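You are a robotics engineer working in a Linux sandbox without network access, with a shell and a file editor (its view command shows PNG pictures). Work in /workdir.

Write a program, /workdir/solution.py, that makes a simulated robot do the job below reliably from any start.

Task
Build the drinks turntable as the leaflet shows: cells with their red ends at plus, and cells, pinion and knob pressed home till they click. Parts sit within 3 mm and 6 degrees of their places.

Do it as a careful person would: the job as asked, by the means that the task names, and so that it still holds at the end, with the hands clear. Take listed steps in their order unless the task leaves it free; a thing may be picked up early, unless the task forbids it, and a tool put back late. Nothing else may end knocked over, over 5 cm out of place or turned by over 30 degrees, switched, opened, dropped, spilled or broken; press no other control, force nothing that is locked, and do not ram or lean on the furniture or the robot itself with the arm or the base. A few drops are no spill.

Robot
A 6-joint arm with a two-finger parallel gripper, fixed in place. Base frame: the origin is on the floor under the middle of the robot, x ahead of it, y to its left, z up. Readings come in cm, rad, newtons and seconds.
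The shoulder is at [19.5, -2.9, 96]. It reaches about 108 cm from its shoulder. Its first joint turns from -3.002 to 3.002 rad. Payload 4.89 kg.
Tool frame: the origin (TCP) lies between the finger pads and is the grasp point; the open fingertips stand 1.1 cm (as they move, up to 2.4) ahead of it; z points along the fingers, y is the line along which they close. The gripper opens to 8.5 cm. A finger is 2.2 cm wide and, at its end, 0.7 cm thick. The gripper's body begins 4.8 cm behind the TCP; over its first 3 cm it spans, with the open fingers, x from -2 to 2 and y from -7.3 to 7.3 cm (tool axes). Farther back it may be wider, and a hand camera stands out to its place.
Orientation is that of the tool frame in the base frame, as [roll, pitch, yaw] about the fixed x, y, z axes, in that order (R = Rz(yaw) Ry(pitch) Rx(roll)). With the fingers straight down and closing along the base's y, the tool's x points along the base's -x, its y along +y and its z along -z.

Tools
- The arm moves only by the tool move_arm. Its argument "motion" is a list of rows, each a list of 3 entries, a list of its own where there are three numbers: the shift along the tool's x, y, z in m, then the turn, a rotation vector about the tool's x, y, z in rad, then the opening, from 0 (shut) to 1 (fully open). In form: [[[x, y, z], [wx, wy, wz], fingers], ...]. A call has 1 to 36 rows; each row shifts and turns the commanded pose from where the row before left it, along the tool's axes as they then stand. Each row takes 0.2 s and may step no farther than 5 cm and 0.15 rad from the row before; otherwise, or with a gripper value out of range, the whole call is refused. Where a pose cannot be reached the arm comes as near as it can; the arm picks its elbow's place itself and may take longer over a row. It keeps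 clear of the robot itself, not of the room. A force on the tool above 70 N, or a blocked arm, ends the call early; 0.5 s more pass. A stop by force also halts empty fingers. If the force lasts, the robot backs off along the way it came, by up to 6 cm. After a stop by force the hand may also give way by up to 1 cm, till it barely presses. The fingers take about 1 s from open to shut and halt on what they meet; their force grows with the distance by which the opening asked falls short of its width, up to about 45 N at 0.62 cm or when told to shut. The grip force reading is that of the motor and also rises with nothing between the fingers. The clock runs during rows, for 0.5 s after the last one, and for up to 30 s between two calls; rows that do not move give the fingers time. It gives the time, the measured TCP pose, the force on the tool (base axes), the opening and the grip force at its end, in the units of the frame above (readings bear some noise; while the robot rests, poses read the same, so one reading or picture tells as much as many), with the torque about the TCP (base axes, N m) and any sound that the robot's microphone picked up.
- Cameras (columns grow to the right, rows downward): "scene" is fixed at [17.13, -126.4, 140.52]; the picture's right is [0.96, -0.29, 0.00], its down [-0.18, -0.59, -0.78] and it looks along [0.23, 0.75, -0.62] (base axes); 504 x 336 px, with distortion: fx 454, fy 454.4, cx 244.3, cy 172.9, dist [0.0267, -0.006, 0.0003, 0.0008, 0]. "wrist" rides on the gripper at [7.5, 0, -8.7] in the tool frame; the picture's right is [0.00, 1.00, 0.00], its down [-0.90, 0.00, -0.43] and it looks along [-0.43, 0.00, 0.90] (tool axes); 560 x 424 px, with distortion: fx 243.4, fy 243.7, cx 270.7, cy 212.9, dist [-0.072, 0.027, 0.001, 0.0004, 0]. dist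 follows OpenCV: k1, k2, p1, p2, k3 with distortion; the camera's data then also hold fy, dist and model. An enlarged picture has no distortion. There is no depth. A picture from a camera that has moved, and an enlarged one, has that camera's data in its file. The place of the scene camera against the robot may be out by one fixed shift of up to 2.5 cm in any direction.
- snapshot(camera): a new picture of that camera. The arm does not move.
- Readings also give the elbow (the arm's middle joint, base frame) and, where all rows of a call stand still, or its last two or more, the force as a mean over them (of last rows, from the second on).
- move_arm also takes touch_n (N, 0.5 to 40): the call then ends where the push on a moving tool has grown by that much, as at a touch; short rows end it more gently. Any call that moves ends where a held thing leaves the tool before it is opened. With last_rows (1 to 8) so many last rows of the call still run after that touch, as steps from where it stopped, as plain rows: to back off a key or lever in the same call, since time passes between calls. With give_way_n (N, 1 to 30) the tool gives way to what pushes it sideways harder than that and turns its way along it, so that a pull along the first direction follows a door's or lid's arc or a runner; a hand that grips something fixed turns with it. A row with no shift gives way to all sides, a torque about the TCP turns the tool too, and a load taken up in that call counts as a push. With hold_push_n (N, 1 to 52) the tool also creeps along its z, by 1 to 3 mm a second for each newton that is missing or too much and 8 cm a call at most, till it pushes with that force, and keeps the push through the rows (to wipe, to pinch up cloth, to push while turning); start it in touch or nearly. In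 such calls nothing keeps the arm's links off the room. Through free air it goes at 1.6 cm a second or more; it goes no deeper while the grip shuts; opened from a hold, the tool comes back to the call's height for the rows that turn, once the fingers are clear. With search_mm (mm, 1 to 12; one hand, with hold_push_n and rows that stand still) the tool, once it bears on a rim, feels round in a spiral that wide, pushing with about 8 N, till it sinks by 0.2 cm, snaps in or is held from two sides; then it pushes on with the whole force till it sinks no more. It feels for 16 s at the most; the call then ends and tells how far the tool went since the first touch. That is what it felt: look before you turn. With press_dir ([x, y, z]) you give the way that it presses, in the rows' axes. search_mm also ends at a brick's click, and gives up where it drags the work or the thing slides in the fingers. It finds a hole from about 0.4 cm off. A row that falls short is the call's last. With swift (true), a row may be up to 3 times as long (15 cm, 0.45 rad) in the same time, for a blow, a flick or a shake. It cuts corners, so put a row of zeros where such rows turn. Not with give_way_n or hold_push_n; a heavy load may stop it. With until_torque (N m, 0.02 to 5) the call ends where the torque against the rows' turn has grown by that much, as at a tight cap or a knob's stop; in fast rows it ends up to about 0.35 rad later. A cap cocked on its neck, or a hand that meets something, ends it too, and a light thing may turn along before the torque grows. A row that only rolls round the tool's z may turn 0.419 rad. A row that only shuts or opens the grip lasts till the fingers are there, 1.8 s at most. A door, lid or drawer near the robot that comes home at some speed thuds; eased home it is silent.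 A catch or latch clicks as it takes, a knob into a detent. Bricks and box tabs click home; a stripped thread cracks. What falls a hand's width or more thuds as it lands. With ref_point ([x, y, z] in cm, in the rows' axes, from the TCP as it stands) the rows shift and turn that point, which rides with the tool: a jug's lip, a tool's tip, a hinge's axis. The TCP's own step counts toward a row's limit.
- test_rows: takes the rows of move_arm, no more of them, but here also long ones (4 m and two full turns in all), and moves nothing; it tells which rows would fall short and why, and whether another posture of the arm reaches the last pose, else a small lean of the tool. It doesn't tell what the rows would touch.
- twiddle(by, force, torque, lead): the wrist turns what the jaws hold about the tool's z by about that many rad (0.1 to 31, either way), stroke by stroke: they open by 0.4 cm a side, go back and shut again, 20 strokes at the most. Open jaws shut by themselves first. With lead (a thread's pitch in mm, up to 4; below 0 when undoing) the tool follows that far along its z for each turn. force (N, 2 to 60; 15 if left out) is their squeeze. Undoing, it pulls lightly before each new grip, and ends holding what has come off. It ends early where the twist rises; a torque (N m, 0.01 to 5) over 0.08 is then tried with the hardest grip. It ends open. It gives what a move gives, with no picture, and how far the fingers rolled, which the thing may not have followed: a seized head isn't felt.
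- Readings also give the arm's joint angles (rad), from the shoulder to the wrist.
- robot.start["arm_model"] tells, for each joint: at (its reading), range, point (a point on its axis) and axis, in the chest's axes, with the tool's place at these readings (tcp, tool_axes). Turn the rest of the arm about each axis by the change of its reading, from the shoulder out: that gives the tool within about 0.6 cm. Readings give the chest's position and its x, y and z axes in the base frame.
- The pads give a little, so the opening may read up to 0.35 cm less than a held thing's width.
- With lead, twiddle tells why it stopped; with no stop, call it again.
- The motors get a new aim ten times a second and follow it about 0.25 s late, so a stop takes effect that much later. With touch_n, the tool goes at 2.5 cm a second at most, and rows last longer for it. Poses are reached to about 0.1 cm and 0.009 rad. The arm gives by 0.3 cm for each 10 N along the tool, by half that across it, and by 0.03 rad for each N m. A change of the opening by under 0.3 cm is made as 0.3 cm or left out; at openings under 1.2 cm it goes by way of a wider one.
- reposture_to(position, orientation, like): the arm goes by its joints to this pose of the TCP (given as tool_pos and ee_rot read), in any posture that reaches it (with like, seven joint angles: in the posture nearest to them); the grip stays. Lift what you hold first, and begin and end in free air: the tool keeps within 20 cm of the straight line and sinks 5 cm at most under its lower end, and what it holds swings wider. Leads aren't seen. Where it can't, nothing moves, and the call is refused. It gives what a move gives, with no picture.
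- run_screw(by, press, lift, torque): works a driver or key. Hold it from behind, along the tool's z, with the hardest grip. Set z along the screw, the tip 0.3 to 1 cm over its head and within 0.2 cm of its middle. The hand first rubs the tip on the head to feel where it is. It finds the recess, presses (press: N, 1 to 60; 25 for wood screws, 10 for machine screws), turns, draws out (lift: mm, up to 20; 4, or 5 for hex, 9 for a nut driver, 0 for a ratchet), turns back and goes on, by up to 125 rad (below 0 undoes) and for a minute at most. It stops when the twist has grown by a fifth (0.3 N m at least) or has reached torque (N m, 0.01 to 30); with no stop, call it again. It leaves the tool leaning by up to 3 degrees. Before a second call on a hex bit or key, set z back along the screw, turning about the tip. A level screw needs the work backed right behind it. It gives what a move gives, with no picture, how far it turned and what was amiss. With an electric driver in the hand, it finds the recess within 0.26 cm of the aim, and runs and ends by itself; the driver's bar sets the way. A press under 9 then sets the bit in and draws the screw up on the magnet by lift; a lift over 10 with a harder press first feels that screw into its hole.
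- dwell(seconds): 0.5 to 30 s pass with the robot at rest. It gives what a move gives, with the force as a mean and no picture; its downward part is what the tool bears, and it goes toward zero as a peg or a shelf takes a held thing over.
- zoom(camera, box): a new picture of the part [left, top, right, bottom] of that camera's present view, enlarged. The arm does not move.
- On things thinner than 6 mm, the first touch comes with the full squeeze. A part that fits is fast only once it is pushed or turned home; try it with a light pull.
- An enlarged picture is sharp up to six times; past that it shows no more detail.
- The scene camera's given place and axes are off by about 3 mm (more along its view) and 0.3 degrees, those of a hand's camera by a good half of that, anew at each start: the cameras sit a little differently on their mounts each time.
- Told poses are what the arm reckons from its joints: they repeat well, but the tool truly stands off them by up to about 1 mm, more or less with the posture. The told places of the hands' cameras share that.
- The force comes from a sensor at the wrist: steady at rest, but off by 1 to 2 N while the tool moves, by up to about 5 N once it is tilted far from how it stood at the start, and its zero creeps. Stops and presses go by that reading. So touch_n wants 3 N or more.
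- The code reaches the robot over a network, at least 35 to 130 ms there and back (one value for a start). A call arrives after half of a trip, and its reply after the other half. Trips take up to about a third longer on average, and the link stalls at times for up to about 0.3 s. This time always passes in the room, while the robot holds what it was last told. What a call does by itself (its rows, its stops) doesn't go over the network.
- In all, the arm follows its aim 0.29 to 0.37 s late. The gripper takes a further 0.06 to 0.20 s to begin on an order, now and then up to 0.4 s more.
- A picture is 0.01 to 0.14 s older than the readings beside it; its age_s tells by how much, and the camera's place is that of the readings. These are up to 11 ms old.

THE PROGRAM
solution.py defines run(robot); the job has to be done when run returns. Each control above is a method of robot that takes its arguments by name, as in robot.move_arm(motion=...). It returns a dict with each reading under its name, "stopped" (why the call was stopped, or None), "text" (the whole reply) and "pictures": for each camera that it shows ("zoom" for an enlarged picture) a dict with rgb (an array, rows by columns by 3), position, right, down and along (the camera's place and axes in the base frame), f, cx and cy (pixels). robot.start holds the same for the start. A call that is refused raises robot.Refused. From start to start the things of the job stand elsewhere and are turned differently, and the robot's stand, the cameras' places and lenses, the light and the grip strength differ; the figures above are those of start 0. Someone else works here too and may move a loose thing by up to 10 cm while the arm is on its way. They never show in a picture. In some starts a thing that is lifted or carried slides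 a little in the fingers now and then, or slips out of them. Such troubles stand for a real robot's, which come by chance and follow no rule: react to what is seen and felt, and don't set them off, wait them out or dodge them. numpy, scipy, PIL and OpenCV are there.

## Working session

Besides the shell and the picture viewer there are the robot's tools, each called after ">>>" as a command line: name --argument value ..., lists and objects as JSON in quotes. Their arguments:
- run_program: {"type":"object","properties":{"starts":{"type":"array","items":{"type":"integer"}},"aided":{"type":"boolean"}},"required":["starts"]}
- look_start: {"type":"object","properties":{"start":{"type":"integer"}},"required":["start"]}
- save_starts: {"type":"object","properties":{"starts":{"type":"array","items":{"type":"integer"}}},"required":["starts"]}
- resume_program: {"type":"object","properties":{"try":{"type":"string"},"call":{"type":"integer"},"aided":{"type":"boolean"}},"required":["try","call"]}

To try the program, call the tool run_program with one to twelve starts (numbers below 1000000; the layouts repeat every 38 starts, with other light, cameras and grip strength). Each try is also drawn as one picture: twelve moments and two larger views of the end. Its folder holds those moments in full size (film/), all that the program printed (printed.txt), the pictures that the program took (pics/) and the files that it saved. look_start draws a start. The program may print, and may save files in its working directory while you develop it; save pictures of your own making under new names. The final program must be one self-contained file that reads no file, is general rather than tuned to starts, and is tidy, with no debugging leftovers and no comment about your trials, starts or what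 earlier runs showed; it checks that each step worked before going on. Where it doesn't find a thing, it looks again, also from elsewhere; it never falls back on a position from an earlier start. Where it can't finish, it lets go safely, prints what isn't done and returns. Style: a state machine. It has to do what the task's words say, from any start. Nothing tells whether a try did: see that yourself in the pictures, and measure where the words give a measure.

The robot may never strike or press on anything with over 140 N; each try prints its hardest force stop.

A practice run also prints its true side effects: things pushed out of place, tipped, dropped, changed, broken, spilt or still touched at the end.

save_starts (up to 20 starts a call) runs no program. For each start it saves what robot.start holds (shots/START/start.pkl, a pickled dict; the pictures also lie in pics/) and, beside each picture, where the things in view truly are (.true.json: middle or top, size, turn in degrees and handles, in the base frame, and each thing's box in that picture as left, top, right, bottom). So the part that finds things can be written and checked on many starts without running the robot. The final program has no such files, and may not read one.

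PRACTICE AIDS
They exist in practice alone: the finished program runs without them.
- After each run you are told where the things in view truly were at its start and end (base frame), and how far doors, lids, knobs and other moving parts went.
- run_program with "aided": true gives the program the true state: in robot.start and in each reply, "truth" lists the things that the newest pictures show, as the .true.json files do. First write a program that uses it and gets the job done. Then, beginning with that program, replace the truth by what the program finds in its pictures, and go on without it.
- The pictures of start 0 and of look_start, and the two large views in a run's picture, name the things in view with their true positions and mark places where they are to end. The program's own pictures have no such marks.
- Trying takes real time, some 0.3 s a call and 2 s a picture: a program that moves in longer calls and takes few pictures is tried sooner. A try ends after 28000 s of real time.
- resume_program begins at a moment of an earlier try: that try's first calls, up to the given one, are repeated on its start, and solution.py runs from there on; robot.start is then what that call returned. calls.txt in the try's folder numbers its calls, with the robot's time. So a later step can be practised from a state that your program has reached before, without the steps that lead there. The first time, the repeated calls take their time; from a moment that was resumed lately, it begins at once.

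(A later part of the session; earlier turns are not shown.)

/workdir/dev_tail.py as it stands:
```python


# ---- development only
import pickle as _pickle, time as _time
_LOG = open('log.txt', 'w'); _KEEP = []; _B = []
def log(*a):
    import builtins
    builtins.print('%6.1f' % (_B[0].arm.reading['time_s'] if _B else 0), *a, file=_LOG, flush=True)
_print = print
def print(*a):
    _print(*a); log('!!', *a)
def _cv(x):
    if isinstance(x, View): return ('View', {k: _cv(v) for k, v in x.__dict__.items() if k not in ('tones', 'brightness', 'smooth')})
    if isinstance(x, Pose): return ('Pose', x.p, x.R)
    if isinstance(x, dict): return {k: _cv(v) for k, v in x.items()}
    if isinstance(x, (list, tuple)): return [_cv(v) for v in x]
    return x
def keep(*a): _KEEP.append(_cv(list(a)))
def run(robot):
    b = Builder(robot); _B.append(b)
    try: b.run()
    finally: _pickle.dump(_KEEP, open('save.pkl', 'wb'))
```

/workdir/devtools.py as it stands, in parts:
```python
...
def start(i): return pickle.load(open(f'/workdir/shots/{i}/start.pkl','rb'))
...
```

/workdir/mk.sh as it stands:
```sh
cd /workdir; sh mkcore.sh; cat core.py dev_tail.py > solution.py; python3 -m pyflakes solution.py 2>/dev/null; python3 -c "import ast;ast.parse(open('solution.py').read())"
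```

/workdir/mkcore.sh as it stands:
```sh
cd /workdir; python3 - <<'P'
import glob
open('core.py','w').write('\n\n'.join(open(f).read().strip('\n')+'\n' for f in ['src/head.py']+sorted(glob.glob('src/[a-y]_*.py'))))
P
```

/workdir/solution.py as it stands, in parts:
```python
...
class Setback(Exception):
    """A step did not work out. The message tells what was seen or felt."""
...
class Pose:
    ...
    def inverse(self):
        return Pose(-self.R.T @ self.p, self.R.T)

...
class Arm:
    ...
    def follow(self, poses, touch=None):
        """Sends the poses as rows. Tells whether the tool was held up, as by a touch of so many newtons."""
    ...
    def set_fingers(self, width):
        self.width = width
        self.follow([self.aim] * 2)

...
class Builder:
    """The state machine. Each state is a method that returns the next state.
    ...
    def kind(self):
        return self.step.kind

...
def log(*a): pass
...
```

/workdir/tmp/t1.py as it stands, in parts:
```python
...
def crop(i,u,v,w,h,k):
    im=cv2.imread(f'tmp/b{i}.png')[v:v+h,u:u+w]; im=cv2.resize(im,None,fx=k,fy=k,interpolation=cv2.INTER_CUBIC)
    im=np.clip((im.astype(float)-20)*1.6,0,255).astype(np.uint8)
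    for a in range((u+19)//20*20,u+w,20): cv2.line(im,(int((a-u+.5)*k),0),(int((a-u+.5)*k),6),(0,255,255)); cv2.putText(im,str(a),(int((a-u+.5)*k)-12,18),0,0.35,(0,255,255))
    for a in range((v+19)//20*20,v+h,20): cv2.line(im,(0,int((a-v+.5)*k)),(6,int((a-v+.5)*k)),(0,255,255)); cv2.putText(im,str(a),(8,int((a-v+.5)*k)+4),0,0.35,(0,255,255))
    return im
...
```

>>> resume_program --try "026_start37" --call 460

```text
start 37: the program crashed; ended at 602 s after 7 calls; force stops 0; side effects: none; picture: runs/030_start37/film.png
truly, at the start (base frame, cm): turntable base middle [46.7, -67.3, 76.4], turned 163.0 degrees; large gear middle [27.9, -55.5, 75.2], turned -102.0 degrees; blue gear middle [31.3, -78.2, 75.0], turned 30.0 degrees; orange roller middle [36.1, -47.5, 75.5], turned 178.0 degrees; orange roller middle [41.5, -47.7, 75.5], turned -2.0 degrees; orange roller middle [47.3, -47.9, 75.5], turned 178.0 degrees; orange roller middle [52.9, -48.2, 75.5], turned 178.0 degrees; turntable platter middle [45.1, -92.7, 75.6], turned -98.0 degrees; brass pinion middle [30.6, -68.6, 75.0], turned 47.0 degrees; speed knob middle [25.7, -69.4, 75.0], turned 136.0 degrees; battery cell middle [39.4, -37.8, 75.2], turned -2.0 degrees; battery cell middle [46.0, -38.3, 75.2], turned 15.0 degrees; carton inner wall middle [36.5, -27.9, 74.1], turned to 0.0 degrees (shut 90.0, open 0.0); carton wall top middle [36.5, -25.7, 74.1], turned to 0.0 degrees (shut 90.0, open 0.0); carton front wall middle [36.5, -23.5, 74.1], turned to -0.0 degrees (shut 90.0, open 0.0); carton right front ear middle [46.5, -23.6, 74.1], turned to 0.0 degrees (shut 90.0, open 0.0)
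truly, at the end (base frame, cm): turntable base middle [46.9, -66.9, 76.4], turned 166.0 degrees; large gear middle [46.3, -69.5, 78.0], turned -52.0 degrees; blue gear middle [42.9, -68.6, 77.8], turned 54.0 degrees; orange roller middle [42.9, -63.6, 78.4], turned -149.0 degrees; orange roller middle [49.7, -75.2, 78.4], turned -149.0 degrees; orange roller middle [52.1, -66.0, 78.4], turned 121.0 degrees; orange roller middle [40.5, -72.9, 78.4], turned 121.0 degrees; turntable platter middle [42.7, -84.2, 77.1], turned -105.0 degrees; brass pinion middle [40.5, -68.0, 77.8], turned 79.0 degrees; speed knob middle [25.7, -69.4, 75.0], turned 136.0 degrees; battery cell middle [45.1, -74.0, 77.9], turned 166.0 degrees; battery cell middle [47.4, -64.9, 77.9], turned 166.0 degrees; parts board middle [44.7, -43.8, 74.3], turned -92.0 degrees; leaflet middle [73.2, -61.7, 87.3], turned -82.0 degrees; snow screen middle [32.2, -110.5, 75.1], turned -90.0 degrees; snow drawer middle [50.0, -110.5, 76.6], turned -90.0 degrees
truly, parts that move: carton inner wall turns from 90 (shut) to 0 (open) degrees: 0 at the start, 0 to 0 on the way, 0 at the end; carton wall top turns from 90 (shut) to 0 (open) degrees: 0 at the start, 0 to 0 on the way, 0 at the end; carton front wall turns from 90 (shut) to 0 (open) degrees: -0 at the start, -0 to -0 on the way, -0 at the end; carton right front ear turns from 90 (shut) to 0 (open) degrees: 0 at the start, 0 to 0 on the way, 0 at the end; carton left front ear turns from 90 (shut) to 0 (open) degrees: 0 at the start, 0 to 0 on the way, 0 at the end
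[ 39.33 -85.85  79.91] [ 39.46850518 -64.04831725  85.35673522]
596.4 [ 39.3 -85.8  83.8] [-0.3 -0.2 -4. ] [0.26, 0.16, 0.01] 0.28
597.9 [ 39.4 -84.4  86.3] [-0.5 -0.9 -3.8] [0.35, 0.12, 0.02] 0.28
600.1 [ 39.4 -80.   86.3] [-0.5 -1.2 -1.9] [0.17, 0.03, -0.04] 0.23
Traceback (most recent call last):
  File "solution.py", line 2491, in run
    arm.follow(poses[k:k+3]); print(arm.reading['time_s'], arm.pose.p.round(1), arm.force, arm.reading['wrist_torque'], arm.opening)
    ~~~~~~~~~~^^^^^^^^^^^^^^
  File "solution.py", line 285, in follow
    raise Setback('it has slipped out of the fingers')
<run_path>.Setback: it has slipped out of the fingers
```

```bash
cd /workdir && cat > dev_drop.py <<'P'


# ---- development only: lets go of parts on the way
import zlib as _zlib
_DROP = {}
_plain_run = run
def run(robot):
    rng = np.random.default_rng(_zlib.crc32(robot.start['pictures']['wrist']['rgb'].tobytes()))
    for n, p in enumerate(DROP_ODDS):
        if rng.random() < p: _DROP[n] = rng.uniform(0.45, 1.0)
    log('drops planned', _DROP)
    _plain_run(robot)
_carry = Builder.carry
def _carry_and_drop(self):
    n = self.bench.steps.index(self.step)
    if n not in _DROP: return _carry(self)
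    share = _DROP.pop(n); arm = self.arm; follow = arm.follow
    def dropping(poses, touch=None):
        del arm.follow
        follow(poses[:max(1, int(share * len(poses)))])
        arm.set_fingers(arm.opening + 1.5); arm.set_fingers(0)
        log('!! injected drop', self.kind.name, (self.bench.base.inverse() @ arm.pose @ self.bench.held).p.round(1))
        raise Setback('injected drop')
    arm.follow = dropping
    try: return _carry(self)
    finally: vars(arm).pop('follow', None)
Builder.carry = _carry_and_drop
P
cat > mkdrop.sh <<'P'
cd /workdir; sh mk.sh; echo "DROP_ODDS = $1" >> solution.py; cat dev_drop.py >> solution.py
P
sh mkdrop.sh "[.3,.3,.4,.4,.4,.2,.2,.2,.2,.8,.4]"
```

```text
(no output)
```

>>> run_program --starts '[38,39,40,41,42,43]'

```text
start 38: the program ran to its end; ended at 2119 s after 1351 calls; force stops 0; side effects: none; picture: runs/031_start38/film.png
truly, at the start (base frame, cm): turntable base middle [50.9, -58.7, 76.4], turned -87.0 degrees; large gear middle [32.5, -43.5, 75.2], turned -51.0 degrees; blue gear middle [28.0, -56.3, 75.0], turned -25.0 degrees; orange roller middle [42.3, -42.7, 75.5], turned 178.0 degrees; orange roller middle [47.8, -42.9, 75.5], turned -2.0 degrees; orange roller middle [53.5, -43.2, 75.5], turned 178.0 degrees; orange roller middle [59.1, -43.4, 75.5], turned 178.0 degrees; turntable platter middle [47.1, -83.2, 75.6], turned 177.0 degrees; brass pinion middle [34.7, -55.2, 75.0], turned -37.0 degrees; speed knob middle [30.2, -63.3, 75.0], turned 110.0 degrees; battery cell middle [41.1, -37.8, 75.2], turned 175.0 degrees; battery cell middle [50.3, -35.5, 75.2], turned 4.0 degrees
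truly, at the end (base frame, cm): turntable base middle [50.9, -58.7, 76.4], turned -87.0 degrees; large gear middle [42.1, -54.6, 76.3], turned 167.0 degrees; blue gear middle [53.7, -62.0, 77.8], turned -21.0 degrees; orange roller middle [42.3, -42.7, 75.5], turned 178.0 degrees; orange roller middle [47.8, -42.9, 75.5], turned -2.0 degrees; orange roller middle [53.5, -43.2, 75.5], turned 178.0 degrees; orange roller middle [59.1, -43.4, 75.5], turned 178.0 degrees; turntable platter middle [47.1, -83.2, 75.6], turned 177.0 degrees; brass pinion middle [53.9, -64.5, 77.8], turned -38.0 degrees; speed knob middle [30.2, -63.3, 75.0], turned 110.0 degrees; battery cell middle [48.8, -58.8, 77.9], turned -86.0 degrees; battery cell middle [58.2, -58.3, 77.9], turned -87.0 degrees; leaflet middle [77.2, -62.1, 87.3], turned -91.0 degrees; parts board middle [50.8, -39.0, 74.3], turned -92.0 degrees; snow drawer middle [55.0, -105.5, 76.6], turned -90.0 degrees
truly, parts that move: carton inner wall turns from 90 (shut) to 0 (open) degrees: 0 at the start, 0 to 0 on the way, 0 at the end; carton wall top turns from 90 (shut) to 0 (open) degrees: 0 at the start, 0 to 0 on the way, 0 at the end; carton right front ear turns from 90 (shut) to 0 (open) degrees: 0 at the start, 0 to 0 on the way, 0 at the end; carton front wall turns from 90 (shut) to 0 (open) degrees: -0 at the start, -0 to -0 on the way, -0 at the end; carton left front ear turns from 90 (shut) to 0 (open) degrees: 0 at the start, 0 to 0 on the way, 0 at the end
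large gear: injected drop
large gear: it is not in its seat
large gear: it is not where it was looked for
large gear: it is not where it was looked for
large gear: there is no room or reach to take it
large gear: it is not where it was looked for
large gear: it is not where it was looked for
large gear: it is not where it was looked for
large gear: it is not where it was looked for
large gear: it is not where it was looked for
large gear: there is no room or reach to take it
large gear: there is no room or reach to take it
large gear: it is not where it was looked for
large gear: it is not where it was looked for
large gear: it is not where it was looked for
large gear: it is not where it was looked for
large gear: it is not where it was looked for
large gear: there is no room or reach to take it
large gear: it is not where it was looked for
large gear: it is not where it was looked for
large gear: it is not where it was looked for
large gear: it is not where it was looked for
large gear: it is not where it was looked for
large gear: there is no room or reach to take it
large gear: it is not where it was looked for
Not fitted: large gear, roller, roller, roller, roller, platter, knob

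start 39: the program ran to its end; ended at 1298 s after 823 calls; force stops 0; side effects: tt roller0 on the floor; picture: runs/031_start39/film.png
truly, at the start (base frame, cm): turntable base middle [44.3, -68.3, 76.4], turned -95.0 degrees; large gear middle [24.2, -48.4, 75.2], turned -119.0 degrees; blue gear middle [27.2, -74.3, 75.0], turned 59.0 degrees; orange roller middle [35.5, -52.4, 75.5], turned 177.0 degrees; orange roller middle [40.9, -52.6, 75.5], turned -3.0 degrees; orange roller middle [46.7, -52.9, 75.5], turned 177.0 degrees; orange roller middle [52.3, -53.2, 75.5], turned 177.0 degrees; turntable platter middle [42.3, -93.8, 75.6], turned 83.0 degrees; brass pinion middle [24.1, -58.8, 75.0], turned -55.0 degrees; speed knob middle [26.6, -83.4, 75.0], turned -74.0 degrees; battery cell middle [46.6, -44.4, 75.2], turned -83.0 degrees; battery cell middle [56.0, -43.3, 75.2], turned -178.0 degrees; purple flask middle [54.5, -8.0, 75.3], turned 0.0 degrees; carton right back ear middle [46.5, -9.9, 74.1], turned to 0.0 degrees (shut 90.0, open 0.0); carton right side middle [46.6, -19.2, 74.1], turned to 0.0 degrees (shut 90.0, open 0.0); yellow tin middle [54.5, -21.5, 75.3], turned -90.0 degrees
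truly, at the end (base frame, cm): turntable base middle [44.3, -68.3, 76.4], turned -95.0 degrees; large gear middle [46.9, -68.5, 78.0], turned -117.0 degrees; blue gear middle [46.5, -72.1, 77.8], turned 52.0 degrees; orange roller middle [51.2, -73.8, 78.4], turned 40.0 degrees; orange roller middle [52.1, -64.3, 78.4], turned 130.0 degrees; orange roller middle [42.5, -63.3, 78.4], turned -140.0 degrees; turntable platter middle [42.3, -93.8, 75.6], turned 83.0 degrees; brass pinion middle [46.3, -74.5, 77.8], turned -54.0 degrees; speed knob middle [26.6, -83.4, 75.0], turned -74.0 degrees; battery cell middle [51.5, -69.0, 77.9], turned -96.0 degrees; battery cell middle [42.2, -68.1, 77.9], turned -96.0 degrees; parts board middle [44.1, -48.8, 74.3], turned -93.0 degrees; carton inner wall middle [36.5, -32.9, 74.1], turned to 0.0 degrees (shut 90.0, open 0.0); carton wall top middle [36.5, -30.7, 74.1], turned to 0.0 degrees (shut 90.0, open 0.0); carton front wall middle [36.5, -28.5, 74.1], turned to -0.0 degrees (shut 90.0, open 0.0); carton left front ear middle [26.5, -28.6, 74.1], turned to 0.0 degrees (shut 90.0, open 0.0)
truly, parts that move: carton right back ear turns from 90 (shut) to 0 (open) degrees: 0 at the start, 0 to 0 on the way, 0 at the end; carton right side turns from 90 (shut) to 0 (open) degrees: 0 at the start, 0 to 0 on the way, 0 at the end; carton inner wall turns from 90 (shut) to 0 (open) degrees: 0 at the start, 0 to 0 on the way, 0 at the end; carton wall top turns from 90 (shut) to 0 (open) degrees: 0 at the start, 0 to 0 on the way, 0 at the end; carton front wall turns from 90 (shut) to 0 (open) degrees: -0 at the start, -0 to -0 on the way, -0 at the end; carton right front ear turns from 90 (shut) to 0 (open) degrees: 0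 at the start, 0 to 0 on the way, 0 at the end; carton left front ear turns from 90 (shut) to 0 (open) degrees: 0 at the start, 0 to 0 on the way, 0 at the end
roller: injected drop
roller: it is not in its seat
roller: it is not where it was looked for
roller: it is not where it was looked for
roller: it is not where it was looked for
roller: it is not where it was looked for
roller: it is not where it was looked for
roller: it is not where it was looked for
roller: it is not where it was looked for
roller: it is not where it was looked for
roller: it is not where it was looked for
roller: it is not where it was looked for
roller: it is not where it was looked for
roller: it is not where it was looked for
roller: it is not where it was looked for
roller: it is not where it was looked for
roller: it is not where it was looked for
roller: it is not where it was looked for
roller: it is not where it was looked for
roller: it is not where it was looked for
roller: it is not where it was looked for
roller: it is not where it was looked for
roller: it is not where it was looked for
roller: it is not where it was looked for
roller: it is not where it was looked for
Not fitted: roller, platter, knob

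start 40: the program ran to its end; ended at 1150 s after 713 calls; force stops 0; side effects: none; picture: runs/031_start40/film.png
truly, at the start (base frame, cm): turntable base middle [49.9, -58.3, 76.4], turned 86.0 degrees; large gear middle [33.4, -40.7, 75.2], turned 94.0 degrees; blue gear middle [26.5, -47.5, 75.0], turned 35.0 degrees; orange roller middle [45.2, -44.1, 75.5], turned -175.0 degrees; orange roller middle [50.6, -43.6, 75.5], turned 5.0 degrees; orange roller middle [56.3, -43.1, 75.5], turned -175.0 degrees; orange roller middle [61.9, -42.6, 75.5], turned -175.0 degrees; turntable platter middle [37.1, -83.0, 75.6], turned 38.0 degrees; brass pinion middle [34.5, -53.4, 75.0], turned -80.0 degrees; speed knob middle [32.9, -59.4, 75.0], turned -61.0 degrees; battery cell middle [43.0, -35.9, 75.2], turned 15.0 degrees; battery cell middle [62.1, -38.5, 75.2], turned -180.0 degrees; carton left front ear middle [31.5, -18.6, 74.1], turned to 0.0 degrees (shut 90.0, open 0.0); carton inner wall middle [41.5, -22.9, 74.1], turned to 0.0 degrees (shut 90.0, open 0.0); carton wall top middle [41.5, -20.7, 74.1], turned to 0.0 degrees (shut 90.0, open 0.0); carton front wall middle [41.5, -18.5, 74.1], turned to -0.0 degrees (shut 90.0, open 0.0)
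truly, at the end (base frame, cm): turntable base middle [49.9, -58.3, 76.4], turned 86.0 degrees; large gear middle [47.3, -58.2, 78.0], turned 95.0 degrees; blue gear middle [47.5, -54.6, 77.8], turned 34.0 degrees; orange roller middle [42.9, -53.0, 78.4], turned -139.0 degrees; orange roller middle [44.6, -56.9, 78.0], turned 123.0 degrees; orange roller middle [42.1, -62.6, 78.4], turned 131.0 degrees; orange roller middle [51.7, -63.3, 78.4], turned -139.0 degrees; turntable platter middle [37.1, -83.0, 75.6], turned 38.0 degrees; brass pinion middle [47.7, -52.2, 77.8], turned -62.0 degrees; speed knob middle [32.9, -59.4, 75.0], turned -61.0 degrees; battery cell middle [42.6, -57.8, 77.9], turned 85.0 degrees; battery cell middle [51.9, -58.5, 77.9], turned 86.0 degrees; parts board middle [53.1, -39.3, 74.3], turned -85.0 degrees; leaflet middle [77.4, -71.5, 87.3], turned -80.0 degrees; carton inner wall middle [41.5, -22.9, 74.1], turned to 0.0 degrees (shut 90.0, open 0.0); carton wall top middle [41.5, -20.7, 74.1], turned to 0.0 degrees (shut 90.0, open 0.0)
truly, parts that move: carton left front ear turns from 90 (shut) to 0 (open) degrees: 0 at the start, 0 to 0 on the way, 0 at the end; carton inner wall turns from 90 (shut) to 0 (open) degrees: 0 at the start, 0 to 0 on the way, 0 at the end; carton wall top turns from 90 (shut) to 0 (open) degrees: 0 at the start, 0 to 0 on the way, 0 at the end; carton front wall turns from 90 (shut) to 0 (open) degrees: -0 at the start, -0 to -0 on the way, -0 at the end; carton right front ear turns from 90 (shut) to 0 (open) degrees: 0 at the start, 0 to 0 on the way, 0 at the end
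pinion: injected drop
pinion: it has not clicked home
roller: injected drop
roller: it is not in its seat
roller: there is no room or reach to take it
roller: there is no room or reach to take it
roller: there is no room or reach to take it
roller: it is not where it was looked for
roller: there is no room or reach to take it
roller: it is not where it was looked for
roller: there is no room or reach to take it
roller: it is not where it was looked for
roller: there is no room or reach to take it
roller: it is not where it was looked for
roller: there is no room or reach to take it
roller: it is not where it was looked for
roller: there is no room or reach to take it
roller: it is not where it was looked for
roller: there is no room or reach to take it
roller: it is not where it was looked for
roller: there is no room or reach to take it
roller: it is not where it was looked for
roller: there is no room or reach to take it
roller: it is not where it was looked for
roller: there is no room or reach to take it
roller: it is not where it was looked for
roller: there is no room or reach to take it
roller: it is not where it was looked for
roller: there is no room or reach to take it
roller: it is not where it was looked for
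roller: there is no room or reach to take it
Not fitted: roller, platter, knob

start 41: the program ran to its end; ended at 1353 s after 859 calls; force stops 0; side effects: none; picture: runs/031_start41/film.png
truly, at the start (base frame, cm): turntable base middle [42.4, -58.4, 76.4], turned -88.0 degrees; large gear middle [21.1, -37.7, 75.2], turned 42.0 degrees; blue gear middle [29.9, -43.0, 75.0], turned 45.0 degrees; orange roller middle [40.9, -44.6, 75.5], turned -176.0 degrees; orange roller middle [46.3, -44.2, 75.5], turned 4.0 degrees; orange roller middle [52.1, -43.8, 75.5], turned -176.0 degrees; orange roller middle [57.6, -43.4, 75.5], turned -176.0 degrees; turntable platter middle [49.7, -84.1, 75.6], turned 96.0 degrees; brass pinion middle [27.0, -54.1, 75.0], turned 137.0 degrees; speed knob middle [21.6, -57.3, 75.0], turned 123.0 degrees; battery cell middle [40.4, -28.8, 74.7], turned -12.0 degrees; battery cell middle [44.6, -38.6, 75.4], turned -156.0 degrees; parts board middle [48.9, -40.0, 74.3], turned -86.0 degrees; carton right front ear middle [46.5, -18.6, 74.1], turned to 0.0 degrees (shut 90.0, open 0.0); carton inner wall middle [36.5, -22.9, 74.1], turned to 0.0 degrees (shut 90.0, open 0.0); carton wall top middle [36.5, -20.7, 74.1], turned to 0.0 degrees (shut 90.0, open 0.0)
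truly, at the end (base frame, cm): turntable base middle [42.4, -58.4, 76.4], turned -88.0 degrees; large gear middle [45.1, -58.4, 78.0], turned 40.0 degrees; blue gear middle [45.1, -61.8, 77.8], turned 3.0 degrees; orange roller middle [50.0, -63.0, 78.4], turned 47.0 degrees; orange roller middle [40.0, -53.7, 78.4], turned 47.0 degrees; orange roller middle [49.6, -53.4, 78.4], turned 137.0 degrees; turntable platter middle [49.7, -84.1, 75.6], turned 96.0 degrees; brass pinion middle [45.2, -64.3, 77.8], turned 140.0 degrees; speed knob middle [21.6, -57.3, 75.0], turned 123.0 degrees; battery cell middle [49.7, -58.2, 77.9], turned -88.0 degrees; battery cell middle [40.3, -58.5, 77.9], turned -88.0 degrees; carton inner wall middle [36.5, -22.9, 74.1], turned to 0.0 degrees (shut 90.0, open 0.0); carton wall top middle [36.5, -20.7, 74.1], turned to 0.0 degrees (shut 90.0, open 0.0); carton left front ear middle [26.5, -18.6, 74.1], turned to 0.0 degrees (shut 90.0, open 0.0); carton front wall middle [36.5, -18.5, 74.1], turned to -0.0 degrees (shut 90.0, open 0.0); parts board middle [48.9, -40.0, 74.3], turned -86.0 degrees
truly, parts that move: carton right front ear turns from 90 (shut) to 0 (open) degrees: 0 at the start, 0 to 0 on the way, 0 at the end; carton inner wall turns from 90 (shut) to 0 (open) degrees: 0 at the start, 0 to 0 on the way, 0 at the end; carton wall top turns from 90 (shut) to 0 (open) degrees: 0 at the start, 0 to 0 on the way, 0 at the end; carton front wall turns from 90 (shut) to 0 (open) degrees: -0 at the start, -0 to -0 on the way, -0 at the end; carton left front ear turns from 90 (shut) to 0 (open) degrees: 0 at the start, 0 to 0 on the way, 0 at the end
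blue gear: injected drop
blue gear: it is not in its seat
blue gear: it has to be laid down anew
roller: injected drop
roller: injected drop
roller: it is not in its seat
roller: it is not where it was looked for
roller: it is not where it was looked for
roller: it is not where it was looked for
roller: it is not where it was looked for
roller: it is not where it was looked for
roller: it is not where it was looked for
roller: it is not where it was looked for
roller: it is not where it was looked for
roller: it is not where it was looked for
roller: it is not where it was looked for
roller: it is not where it was looked for
roller: it is not where it was looked for
roller: it is not where it was looked for
roller: it is not where it was looked for
roller: it is not where it was looked for
roller: it is not where it was looked for
roller: it is not where it was looked for
roller: it is not where it was looked for
roller: it is not where it was looked for
roller: it is not where it was looked for
roller: it is not where it was looked for
roller: it is not where it was looked for
roller: it is not where it was looked for
Not fitted: roller, platter, knob

start 42: the program ran to its end; ended at 1169 s after 806 calls; force stops 0; side effects: none; picture: runs/031_start42/film.png
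truly, at the start (base frame, cm): turntable base middle [35.5, -64.6, 76.4], turned 179.0 degrees; large gear middle [61.8, -45.0, 75.2], turned 122.0 degrees; blue gear middle [33.9, -42.9, 75.0], turned -180.0 degrees; orange roller middle [49.5, -55.7, 75.5], turned 91.0 degrees; orange roller middle [49.6, -61.1, 75.5], turned -89.0 degrees; orange roller middle [49.7, -66.9, 75.5], turned 91.0 degrees; orange roller middle [49.7, -72.5, 75.5], turned 91.0 degrees; turntable platter middle [8.8, -61.3, 75.6], turned 138.0 degrees; brass pinion middle [42.4, -47.6, 75.0], turned 107.0 degrees; speed knob middle [30.7, -48.5, 75.0], turned -121.0 degrees; battery cell middle [52.0, -51.5, 75.0], turned -106.0 degrees; battery cell middle [52.5, -80.4, 74.7], turned -90.0 degrees; parts board middle [53.6, -63.9, 74.3], turned -179.0 degrees; carton left front ear middle [76.4, -46.5, 74.1], turned to 0.0 degrees (shut 90.0, open 0.0)
truly, at the end (base frame, cm): turntable base middle [35.5, -64.6, 76.4], turned 179.0 degrees; turntable platter middle [35.6, -67.3, 79.4], turned 136.0 degrees; speed knob middle [35.7, -55.2, 77.8], turned -162.0 degrees; parts board middle [53.4, -64.5, 74.3], turned -179.0 degrees; leaflet middle [22.6, -91.0, 87.3], turned -174.0 degrees; carton inner wall middle [72.1, -56.5, 74.1], turned to 0.0 degrees (shut 90.0, open 0.0); carton wall top middle [74.3, -56.5, 74.1], turned to 0.0 degrees (shut 90.0, open 0.0)
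truly, parts that move: carton left front ear turns from 90 (shut) to 0 (open) degrees: 0 at the start, 0 to 0 on the way, 0 at the end; carton inner wall turns from 90 (shut) to 0 (open) degrees: 0 at the start, 0 to 0 on the way, 0 at the end; carton right front ear turns from 90 (shut) to 0 (open) degrees: 0 at the start, 0 to 0 on the way, 0 at the end; carton wall top turns from 90 (shut) to 0 (open) degrees: 0 at the start, 0 to 0 on the way, 0 at the end; carton front wall turns from 90 (shut) to 0 (open) degrees: -0 at the start, -0 to -0 on the way, -0 at the end
cell: injected drop
cell: it has to be laid down anew
pinion: injected drop
pinion: it is not in its seat
pinion: it has to be laid down anew
pinion: it is not where it was looked for
large gear: injected drop
large gear: it is not in its seat
large gear: it is not where it was looked for
large gear: it has to be laid down anew
knob: injected drop
knob: it has not clicked home
The turntable is built.

start 43: the program ran to its end; ended at 1031 s after 682 calls; force stops 0; side effects: none; picture: runs/031_start43/film.png
truly, at the start (base frame, cm): turntable base middle [62.2, -41.1, 76.4], turned -92.0 degrees; large gear middle [41.7, -13.9, 75.2], turned -67.0 degrees; blue gear middle [43.0, -42.5, 75.0], turned -20.0 degrees; orange roller middle [54.9, -24.2, 75.5], turned -173.0 degrees; orange roller middle [60.3, -23.5, 75.5], turned 7.0 degrees; orange roller middle [66.0, -22.8, 75.5], turned -173.0 degrees; orange roller middle [71.5, -22.1, 75.5], turned -173.0 degrees; turntable platter middle [56.9, -66.9, 75.6], turned 160.0 degrees; brass pinion middle [39.3, -33.1, 75.0], turned -5.0 degrees; speed knob middle [42.1, -59.3, 75.0], turned 162.0 degrees; battery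 cell middle [43.9, -21.5, 74.7], turned 104.0 degrees; battery cell middle [62.2, -14.9, 75.2], turned -149.0 degrees; carton inner wall middle [51.5, -2.9, 74.1], turned to 0.0 degrees (shut 90.0, open 0.0); carton left front ear middle [41.5, 1.4, 74.1], turned to 0.0 degrees (shut 90.0, open 0.0); carton wall top middle [51.5, -0.7, 74.1], turned to 0.0 degrees (shut 90.0, open 0.0); carton front wall middle [51.5, 1.5, 74.1], turned to -0.0 degrees (shut 90.0, open 0.0)
truly, at the end (base frame, cm): turntable base middle [62.2, -41.1, 76.4], turned -92.0 degrees; turntable platter middle [64.8, -41.3, 79.4], turned -163.0 degrees; speed knob middle [52.8, -40.8, 77.8], turned 168.0 degrees; parts board middle [62.6, -19.2, 74.3], turned -83.0 degrees; leaflet middle [86.7, -32.9, 87.3], turned -92.0 degrees
truly, parts that move: carton inner wall turns from 90 (shut) to 0 (open) degrees: 0 at the start, 0 to 0 on the way, 0 at the end; carton left front ear turns from 90 (shut) to 0 (open) degrees: 0 at the start, 0 to 0 on the way, 0 at the end; carton wall top turns from 90 (shut) to 0 (open) degrees: 0 at the start, 0 to 0 on the way, 0 at the end; carton front wall turns from 90 (shut) to 0 (open) degrees: -0 at the start, -0 to -0 on the way, -0 at the end; carton right front ear turns from 90 (shut) to 0 (open) degrees: 0 at the start, 0 to 0 on the way, 0 at the end
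platter: injected drop
platter: it is not in its seat
platter: it is not where it was looked for
platter: it is not where it was looked for
platter: it has to be laid down anew
knob: it no longer lies where it was seen
The turntable is built.
```

```bash
cd /workdir && for i in 38 39 40 41 42 43; do grep -h 'injected drop [a-z ]*\[' runs/031_start$i/log.txt | sed "s/^/$i/"; done; python3 - <<'P'
from PIL import Image
ims=[Image.open(f'runs/031_start{i}/film.png').convert('RGB').crop((0,600,1280,1000)) for i in (38,40,41)]
o=Image.new('RGB',(1280,1200))
for k,im in enumerate(ims): o.paste(im,(0,400*k))
o.save('tmp/a.png')
P
```

```text
38 329.8 !! injected drop large gear [-5.4 -6.7  3.2]
39 587.1 !! injected drop roller [ 2.6 -5.7  4.3]
40 216.1 !! injected drop pinion [ 6.  -0.   2.2]
40 452.1 !! injected drop roller [1.1 2.7 4.2]
41 273.8 !! injected drop blue gear [-0.7 -3.2  3.2]
41 609.3 !! injected drop roller [-4.8 -4.8  4.3]
41 643.9 !! injected drop roller [-5.6 -4.2  5.8]
42 173.1 !! injected drop cell [-9.6  5.1  4. ]
42 294.6 !! injected drop pinion [ 2.8 -4.9  3.3]
42 581.2 !! injected drop large gear [-4.3 -3.8  3.3]
421132.4 !! injected drop knob [  0.  -11.9   4.5]
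43 680.9 !! injected drop platter [ 7.  -1.8  4.4]
```

View /workdir/tmp/a.png

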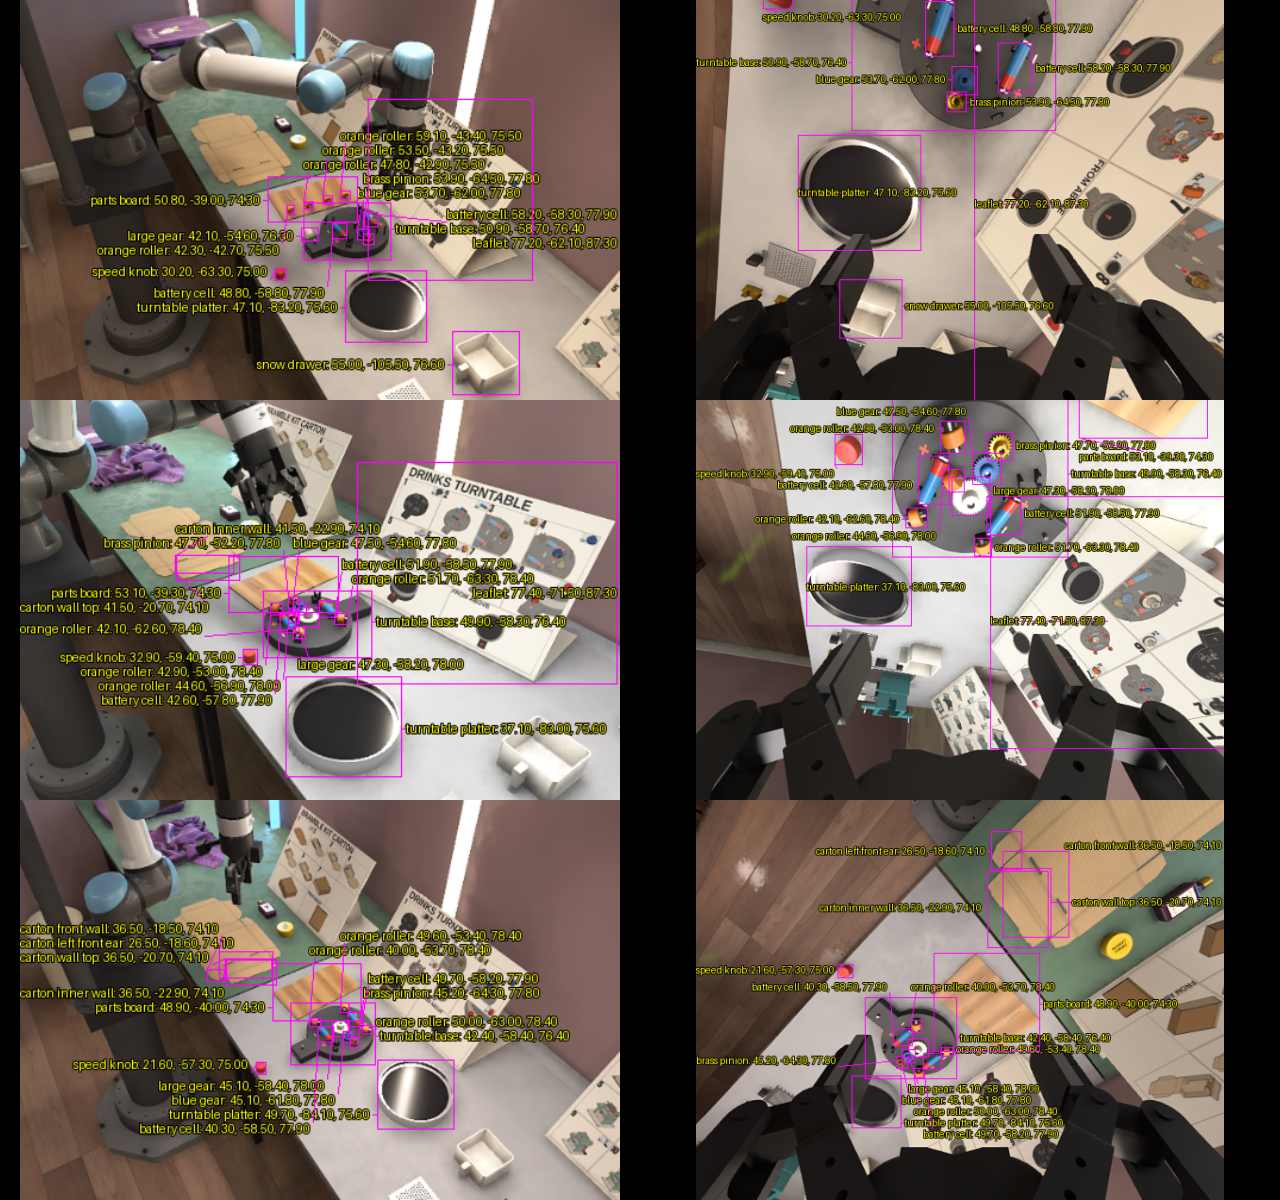

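```bash
cd /workdir && for f in $(grep -l 'left the tool\|slipped out' runs/0[12]*/log.txt); do echo "== $f"; grep -B5 -A9 -m1 'left the tool\|slipped out' $f | grep -v 'gap\|state R' | grep 'grasp \|grip\|!!\|identify\|state C\|state I\|hand' | cut -c1-170; done; grep -h 'large gear\|grasp' runs/031_start38/log.txt | grep -v 'survey\|round' | sed -n 5,40p | cut -c1-150
```

```text
== runs/022_start14/log.txt
 118.1 identify cell [ 67.8 -33.2  75.1] 0.91 (array([ 67.89, -33.23,  74.61]), 0.85, 171)
 118.1 grasp 0.83 [ 67.8 -33.   76.6] [ 0.02 -0.1  -1.  ] 2.75
 131.9 grip 1.45 41.8
 136.4 !! cell, carry: stopped in row 8: the held thing left the tool; the commanded pose is now the measured one
 152.3 identify cell [ 57.6 -61.   77.9] 0.25 None
 152.3 !! cell, find part: the part is not where it was looked for
 167.0 identify cell [ 57.6 -61.   77.9] 0.25 None
 167.0 !! cell, find part: the part is not where it was looked for
 181.8 identify cell [ 57.6 -61.   77.9] 0.25 None
 181.8 !! cell, find part: the part is not where it was looked for
== runs/024_start16/log.txt
 183.2 grasp 0.0 (array([ 23.1, -48. ,  77.4]), array([ 0.,  0., -1.]), 2.7)
 196.4 grip 1.32 35.7
 198.6 state CARRY
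 201.1 !! pinion: stopped in row 9: the held thing left the tool; the commanded pose is now the measured one
 205.6 state CHECK
 210.7 !! pinion: it is not in its seat
 217.5 identify pinion [ 35.7 -50.4  75. ] 0.77 [ 35.21 -50.04  72.73] 0.26 221
 220.3 !! odd pinion (array([ 35.24, -50.8 ,  75.17]), array([ 0.8 ,  0.53, -0.28])) 0.97 318
== runs/025_start27/log.txt
 503.0 grasp 0.0 (array([ 38. , -61.2,  77.5]), array([ 0.,  0., -1.]), 2.7)
 518.0 grip 1.33 36.9
 520.2 !! pinion: stopped in row 7: the held thing left the tool; the commanded pose is now the measured one
 527.0 identify pinion [ 37.7 -61.1  75.1] 0.73 1 [ 37.93 -61.11  74.03] 0.98 222
 527.0 grasp 0.0 (array([ 37.9, -61.1,  77.5]), array([ 0.,  0., -1.]), 2.7)
 540.6 grip 1.33 36.3
 542.8 state CARRY
== runs/025_start28/log.txt
 349.6 grasp 0.02 (array([ 38. , -30.6,  77.5]), array([ 0.,  0., -1.]), 3.3)
 362.7 grip 1.93 46.6
 364.9 state CARRY
 367.3 !! large gear: stopped in row 9: the held thing left the tool; the commanded pose is now the measured one
 373.8 identify large gear [ 47.8 -44.8  75.3] 0.55 0 [ 47.86 -43.46  74.06] 0.13 360
 387.3 identify large gear [ 43.7 -38.7  75.3] 0.92 1 [ 43.75 -38.68  74.02] 0.93 366
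 387.3 grasp 0.02 (array([ 43.8, -38.7,  77.5]), array([ 0.,  0., -1.]), 3.3)
== runs/026_start29/log.txt
 185.2 grasp 0.0 (array([ 38.9, -60.4,  77.4]), array([ 0.,  0., -1.]), 2.7)
 198.5 grip 1.36 42.9
 200.6 state CARRY
 202.4 !! pinion: stopped in row 5: the held thing left the tool; the commanded pose is now the measured one
 208.7 identify pinion [ 46.4 -60.1  75. ] 0.55 0 [ 46.97 -60.4   74.01] 0.0 223
 223.6 identify pinion [ 40.2 -63.8  75. ] 0.82 1 [ 40.05 -63.2   73.68] 0.27 220
 226.6 !! odd pinion (array([ 40.68, -63.17,  75.21]), array([-0.47, -0.84, -0.28])) 0.98 325
 226.6 grasp inf None
 226.6 grasp 9.22 (array([ 39.7, -63.7,  77.3]), array([ 0.36,  0.11, -0.93]), 3.676)
== runs/026_start37/log.txt
 592.0 grip 0.23 32.2
 595.0 state CARRY
 595.0 in hand [0.365 8.694 4.748] [ 0.     0.038 -0.999] was [0.018 8.796 4.593] 0.77 260
 600.4 state INSERT
 600.4 in hand [-1.156  8.834  4.959] [ 0.252 -0.002 -0.968] was [0.365 8.694 4.748] 0.82 272
 611.5 !! platter: stopped in row 2: the held thing left the tool; the commanded pose is now the measured one
 616.6 state CHECK
 623.3 !! platter: it is not in its seat
 627.0 identify platter [ 46.4 -69.2  78.5] 0.55 0 [ 45.28 -70.31  76.93] 0.21 395
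 640.0 identify platter [ 43.9 -71.1  78.5] 0.53 1 [ 44.11 -70.94  76.81] 0.38 450
 642.8 !! odd platter (array([ 44.18, -70.4 ,  77.85]), array([ 0.04, -0.17,  0.98])) 0.32 991
== runs/029_start37/log.txt
 223.0 grasp 0.04 (array([ 30.6, -68.6,  77.6]), array([ 0.,  0., -1.]), 2.7)
 235.9 grip 1.4 37.1
 237.9 state CARRY
 239.6 !! pinion: it has slipped out of the fingers
 246.0 identify pinion [ 35.3 -68.3  75.1] 0.55 0 [ 35.63 -68.67  74.11] 0.0 223
 259.9 identify pinion [ 30.1 -69.1  75.1] 0.7 1 [ 29.79 -69.22  72.36] 0.31 223
 262.9 !! odd pinion (array([ 31.1 , -68.94,  75.25]), array([-1.  , -0.07, -0.05])) 0.93 301
 262.9 grasp inf None
 262.9 grasp 7.56 (array([ 29.1, -69.1,  76.6]), array([ 0.78,  0.06, -0.62]), 3.676)
 307.8 identify large gear [ 32.4 -43.5  75.3] 0.88 1 [ 32.49 -43.45  74.05] 0.86 367
 307.8 grasp 0.0 (array([ 32.5, -43.4,  77.6]), array([ 0.,  0., -1.]), 3.3)
 329.8 !! injected drop large gear [-5.4 -6.7  3.2]
 329.8 !! large gear: injected drop
 339.1 seated large gear [0.04 0.14 0.02] miss 0.09 tilt 3.2 0.13 754
 339.1 !! large gear: it is not in its seat
 343.7 identify large gear [ 46.5 -53.5  78.1] 0.55 0 [ 47.64 -53.12  73.93] 0.17 370
 358.1 identify large gear [ 52.8 -58.4  78.1] 0.27 1 [ 53.67 -58.48  76.93] 0.05 370
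 361.3 !! odd large gear (array([ 53.43, -58.47,  78.84]), array([-0.19, -0.57, -0.8 ])) 0.15 493
 365.8 identify large gear [ 60.  -55.6  78.1] 0.24 0 [ 60.82 -56.09  76.25] 0.08 370
 368.9 identify large gear [ 54.7 -63.6  78.1] 0.4 2 [ 53.71 -64.4   77.24] 0.22 368
 372.1 !! odd large gear (array([ 53.49, -64.4 ,  77.31]), array([ 0.06, -0.07,  1.  ])) 0.31 748
 377.0 identify large gear [ 54.7 -77.8  75.3] 0.24 0 [ 54.75 -76.69  74.14] 0.06 370
 380.6 identify large gear [ 65.7 -63.9  75.3] 0.22 0 [ 66.35 -63.01  74.05] 0.05 370
 384.4 identify large gear [ 47.9 -73.7  75.3] 0.19 0 [ 48.53 -73.29  74.11] 0.09 369
 387.6 identify large gear [ 54.9 -63.5  78.1] 0.4 1 [ 54.11 -64.28  76.06] 0.18 310
 390.7 !! odd large gear (array([ 53.91, -64.32,  76.53]), array([-0.01, -0.18,  0.98])) 0.32 748
 401.5 !! large gear: it is not where it was looked for
 436.4 identify large gear [ 44.7 -54.7  75.3] 0.14 0 [ 43.96 -55.11  73.82] 0.15 361
 439.4 identify large gear [ 57.1 -60.   78.1] 0.34 1 [ 58.18 -60.12  76.52] 0.24 372
 442.5 !! odd large gear (array([ 58.29, -60.08,  76.15]), array([-0.03, -0.01,  1.  ])) 0.38 754
 447.1 identify large gear [ 48.2 -60.3  78.1] 0.29 1 [ 49.   -60.66  75.89] 0.2 355
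 450.2 !! odd large gear (array([ 49.82, -60.6 ,  76.51]), array([-0.45, -0.05,  0.89])) 0.32 749
 455.4 identify large gear [ 60.2 -60.1  78.1] 0.28 0 [ 59.22 -59.89  76.7 ] 0.19 360
 458.8 identify large gear [ 43.5 -53.6  75.3] 0.33 1 [ 44.15 -53.43  75.12] 0.15 369
 462.0 !! odd large gear (array([ 42.2 , -55.46,  77.49]), array([-0.07,  0.74, -0.67])) 0.4 500
 467.1 identify large gear [ 55.3 -56.   78.1] 0.3 0 [ 54.92 -56.43  76.9 ] 0.04 364
 470.0 identify large gear [ 49.9 -62.1  78.1] 0.29 0 [ 49.08 -63.3   76.87] 0.2 364
 472.8 identify large gear [ 44.7 -56.   75.3] 0.24 0 [ 43.65 -55.82  73.49] 0.19 357
 472.8 !! large gear: it is not where it was looked for
 509.6 identify large gear [ 52.3 -58.3  78.1] 0.18 0 [ 52.28 -58.29  76.84] 0.08 366
 512.3 identify large gear [ 57.6 -61.7  78.1] 0.28 0 [ 58.69 -61.58  78.4 ] 0.13 363
 515.5 identify large gear [ 46.9 -55.6  78.1] 0.22 0 [ 47.2  -56.07  76.98] 0.15 368
 518.3 identify large gear [ 50.  -62.5  78.1] 0.25 0 [ 49.23 -62.38  78.76] 0.2 368
 521.2 identify large gear [ 59.5 -59.6  78.1] 0.43 1 [ 58.3  -60.16  75.67] 0.24 369
 524.4 !! odd large gear (array([ 58.45, -60.14,  75.62]), array([-0.1 , -0.01,  0.99])) 0.33 741
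```

```bash
cd /workdir && ls && cat mk.sh mkdrop.sh && wc -l src/* && cat dev_tail.py dev_drop.py
```

```text
core.py
dev_drop.py
dev_tail.py
devtools.py
ed.py
exp2.py
exp_common.py
lib0.py
mk.sh
mkcore.sh
mkdrop.sh
mont.py
pics
runs
shots
solution.py
src
src_v0
src_v1
src_v2
src_v3
start0
stitch.py
summ.py
t_bench.py
t_confirm.py
t_find.py
t_fix.py
t_hover.py
t_ident.py
t_leaf.py
t_near.py
t_near2.py
t_plat.py
t_plat2.py
t_raised.py
t_room.py
t_scene.py
t_seat.py
t_tmp.py
tmp
tri.py
cd /workdir; sh mkcore.sh; cat core.py dev_tail.py > solution.py; python3 -m pyflakes solution.py 2>/dev/null; python3 -c "import ast;ast.parse(open('solution.py').read())"
cd /workdir; sh mk.sh; echo "DROP_ODDS = $1" >> solution.py; cat dev_drop.py >> solution.py
   110 src/a_geometry.py
   204 src/b_arm.py
   262 src/c_view.py
   171 src/d_base.py
   162 src/e_shapes.py
   105 src/f_eyes.py
   114 src/g_finder.py
   165 src/h_room.py
    22 src/head.py
   293 src/i_parts.py
   166 src/j_bench.py
   130 src/k_pilot.py
   252 src/l_lookout.py
   296 src/m_builder.py
  2452 total


# ---- development only
import pickle as _pickle, time as _time
_LOG = open('log.txt', 'w'); _KEEP = []; _B = []
def log(*a):
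    import builtins
    builtins.print('%6.1f' % (_B[0].arm.reading['time_s'] if _B else 0), *a, file=_LOG, flush=True)
_print = print
def print(*a):
    _print(*a); log('!!', *a)
def _cv(x):
    if isinstance(x, View): return ('View', {k: _cv(v) for k, v in x.__dict__.items() if k not in ('tones', 'brightness', 'smooth')})
    if isinstance(x, Pose): return ('Pose', x.p, x.R)
    if isinstance(x, dict): return {k: _cv(v) for k, v in x.items()}
    if isinstance(x, (list, tuple)): return [_cv(v) for v in x]
    return x
def keep(*a): _KEEP.append(_cv(list(a)))
def run(robot):
    b = Builder(robot); _B.append(b)
    try: b.run()
    finally: _pickle.dump(_KEEP, open('save.pkl', 'wb'))


# ---- development only: lets go of parts on the way
import zlib as _zlib
_DROP = {}
_plain_run = run
def run(robot):
    rng = np.random.default_rng(_zlib.crc32(robot.start['pictures']['wrist']['rgb'].tobytes()))
    for n, p in enumerate(DROP_ODDS):
        if rng.random() < p: _DROP[n] = rng.uniform(0.45, 1.0)
    log('drops planned', _DROP)
    _plain_run(robot)
_carry = Builder.carry
def _carry_and_drop(self):
    n = self.bench.steps.index(self.step)
    if n not in _DROP: return _carry(self)
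    share = _DROP.pop(n); arm = self.arm; follow = arm.follow
    def dropping(poses, touch=None):
        del arm.follow
        follow(poses[:max(1, int(share * len(poses)))])
        arm.set_fingers(arm.opening + 1.5); arm.set_fingers(0)
        log('!! injected drop', self.kind.name, (self.bench.base.inverse() @ arm.pose @ self.bench.held).p.round(1))
        raise Setback('injected drop')
    arm.follow = dropping
    try: return _carry(self)
    finally: vars(arm).pop('follow', None)
Builder.carry = _carry_and_drop
```

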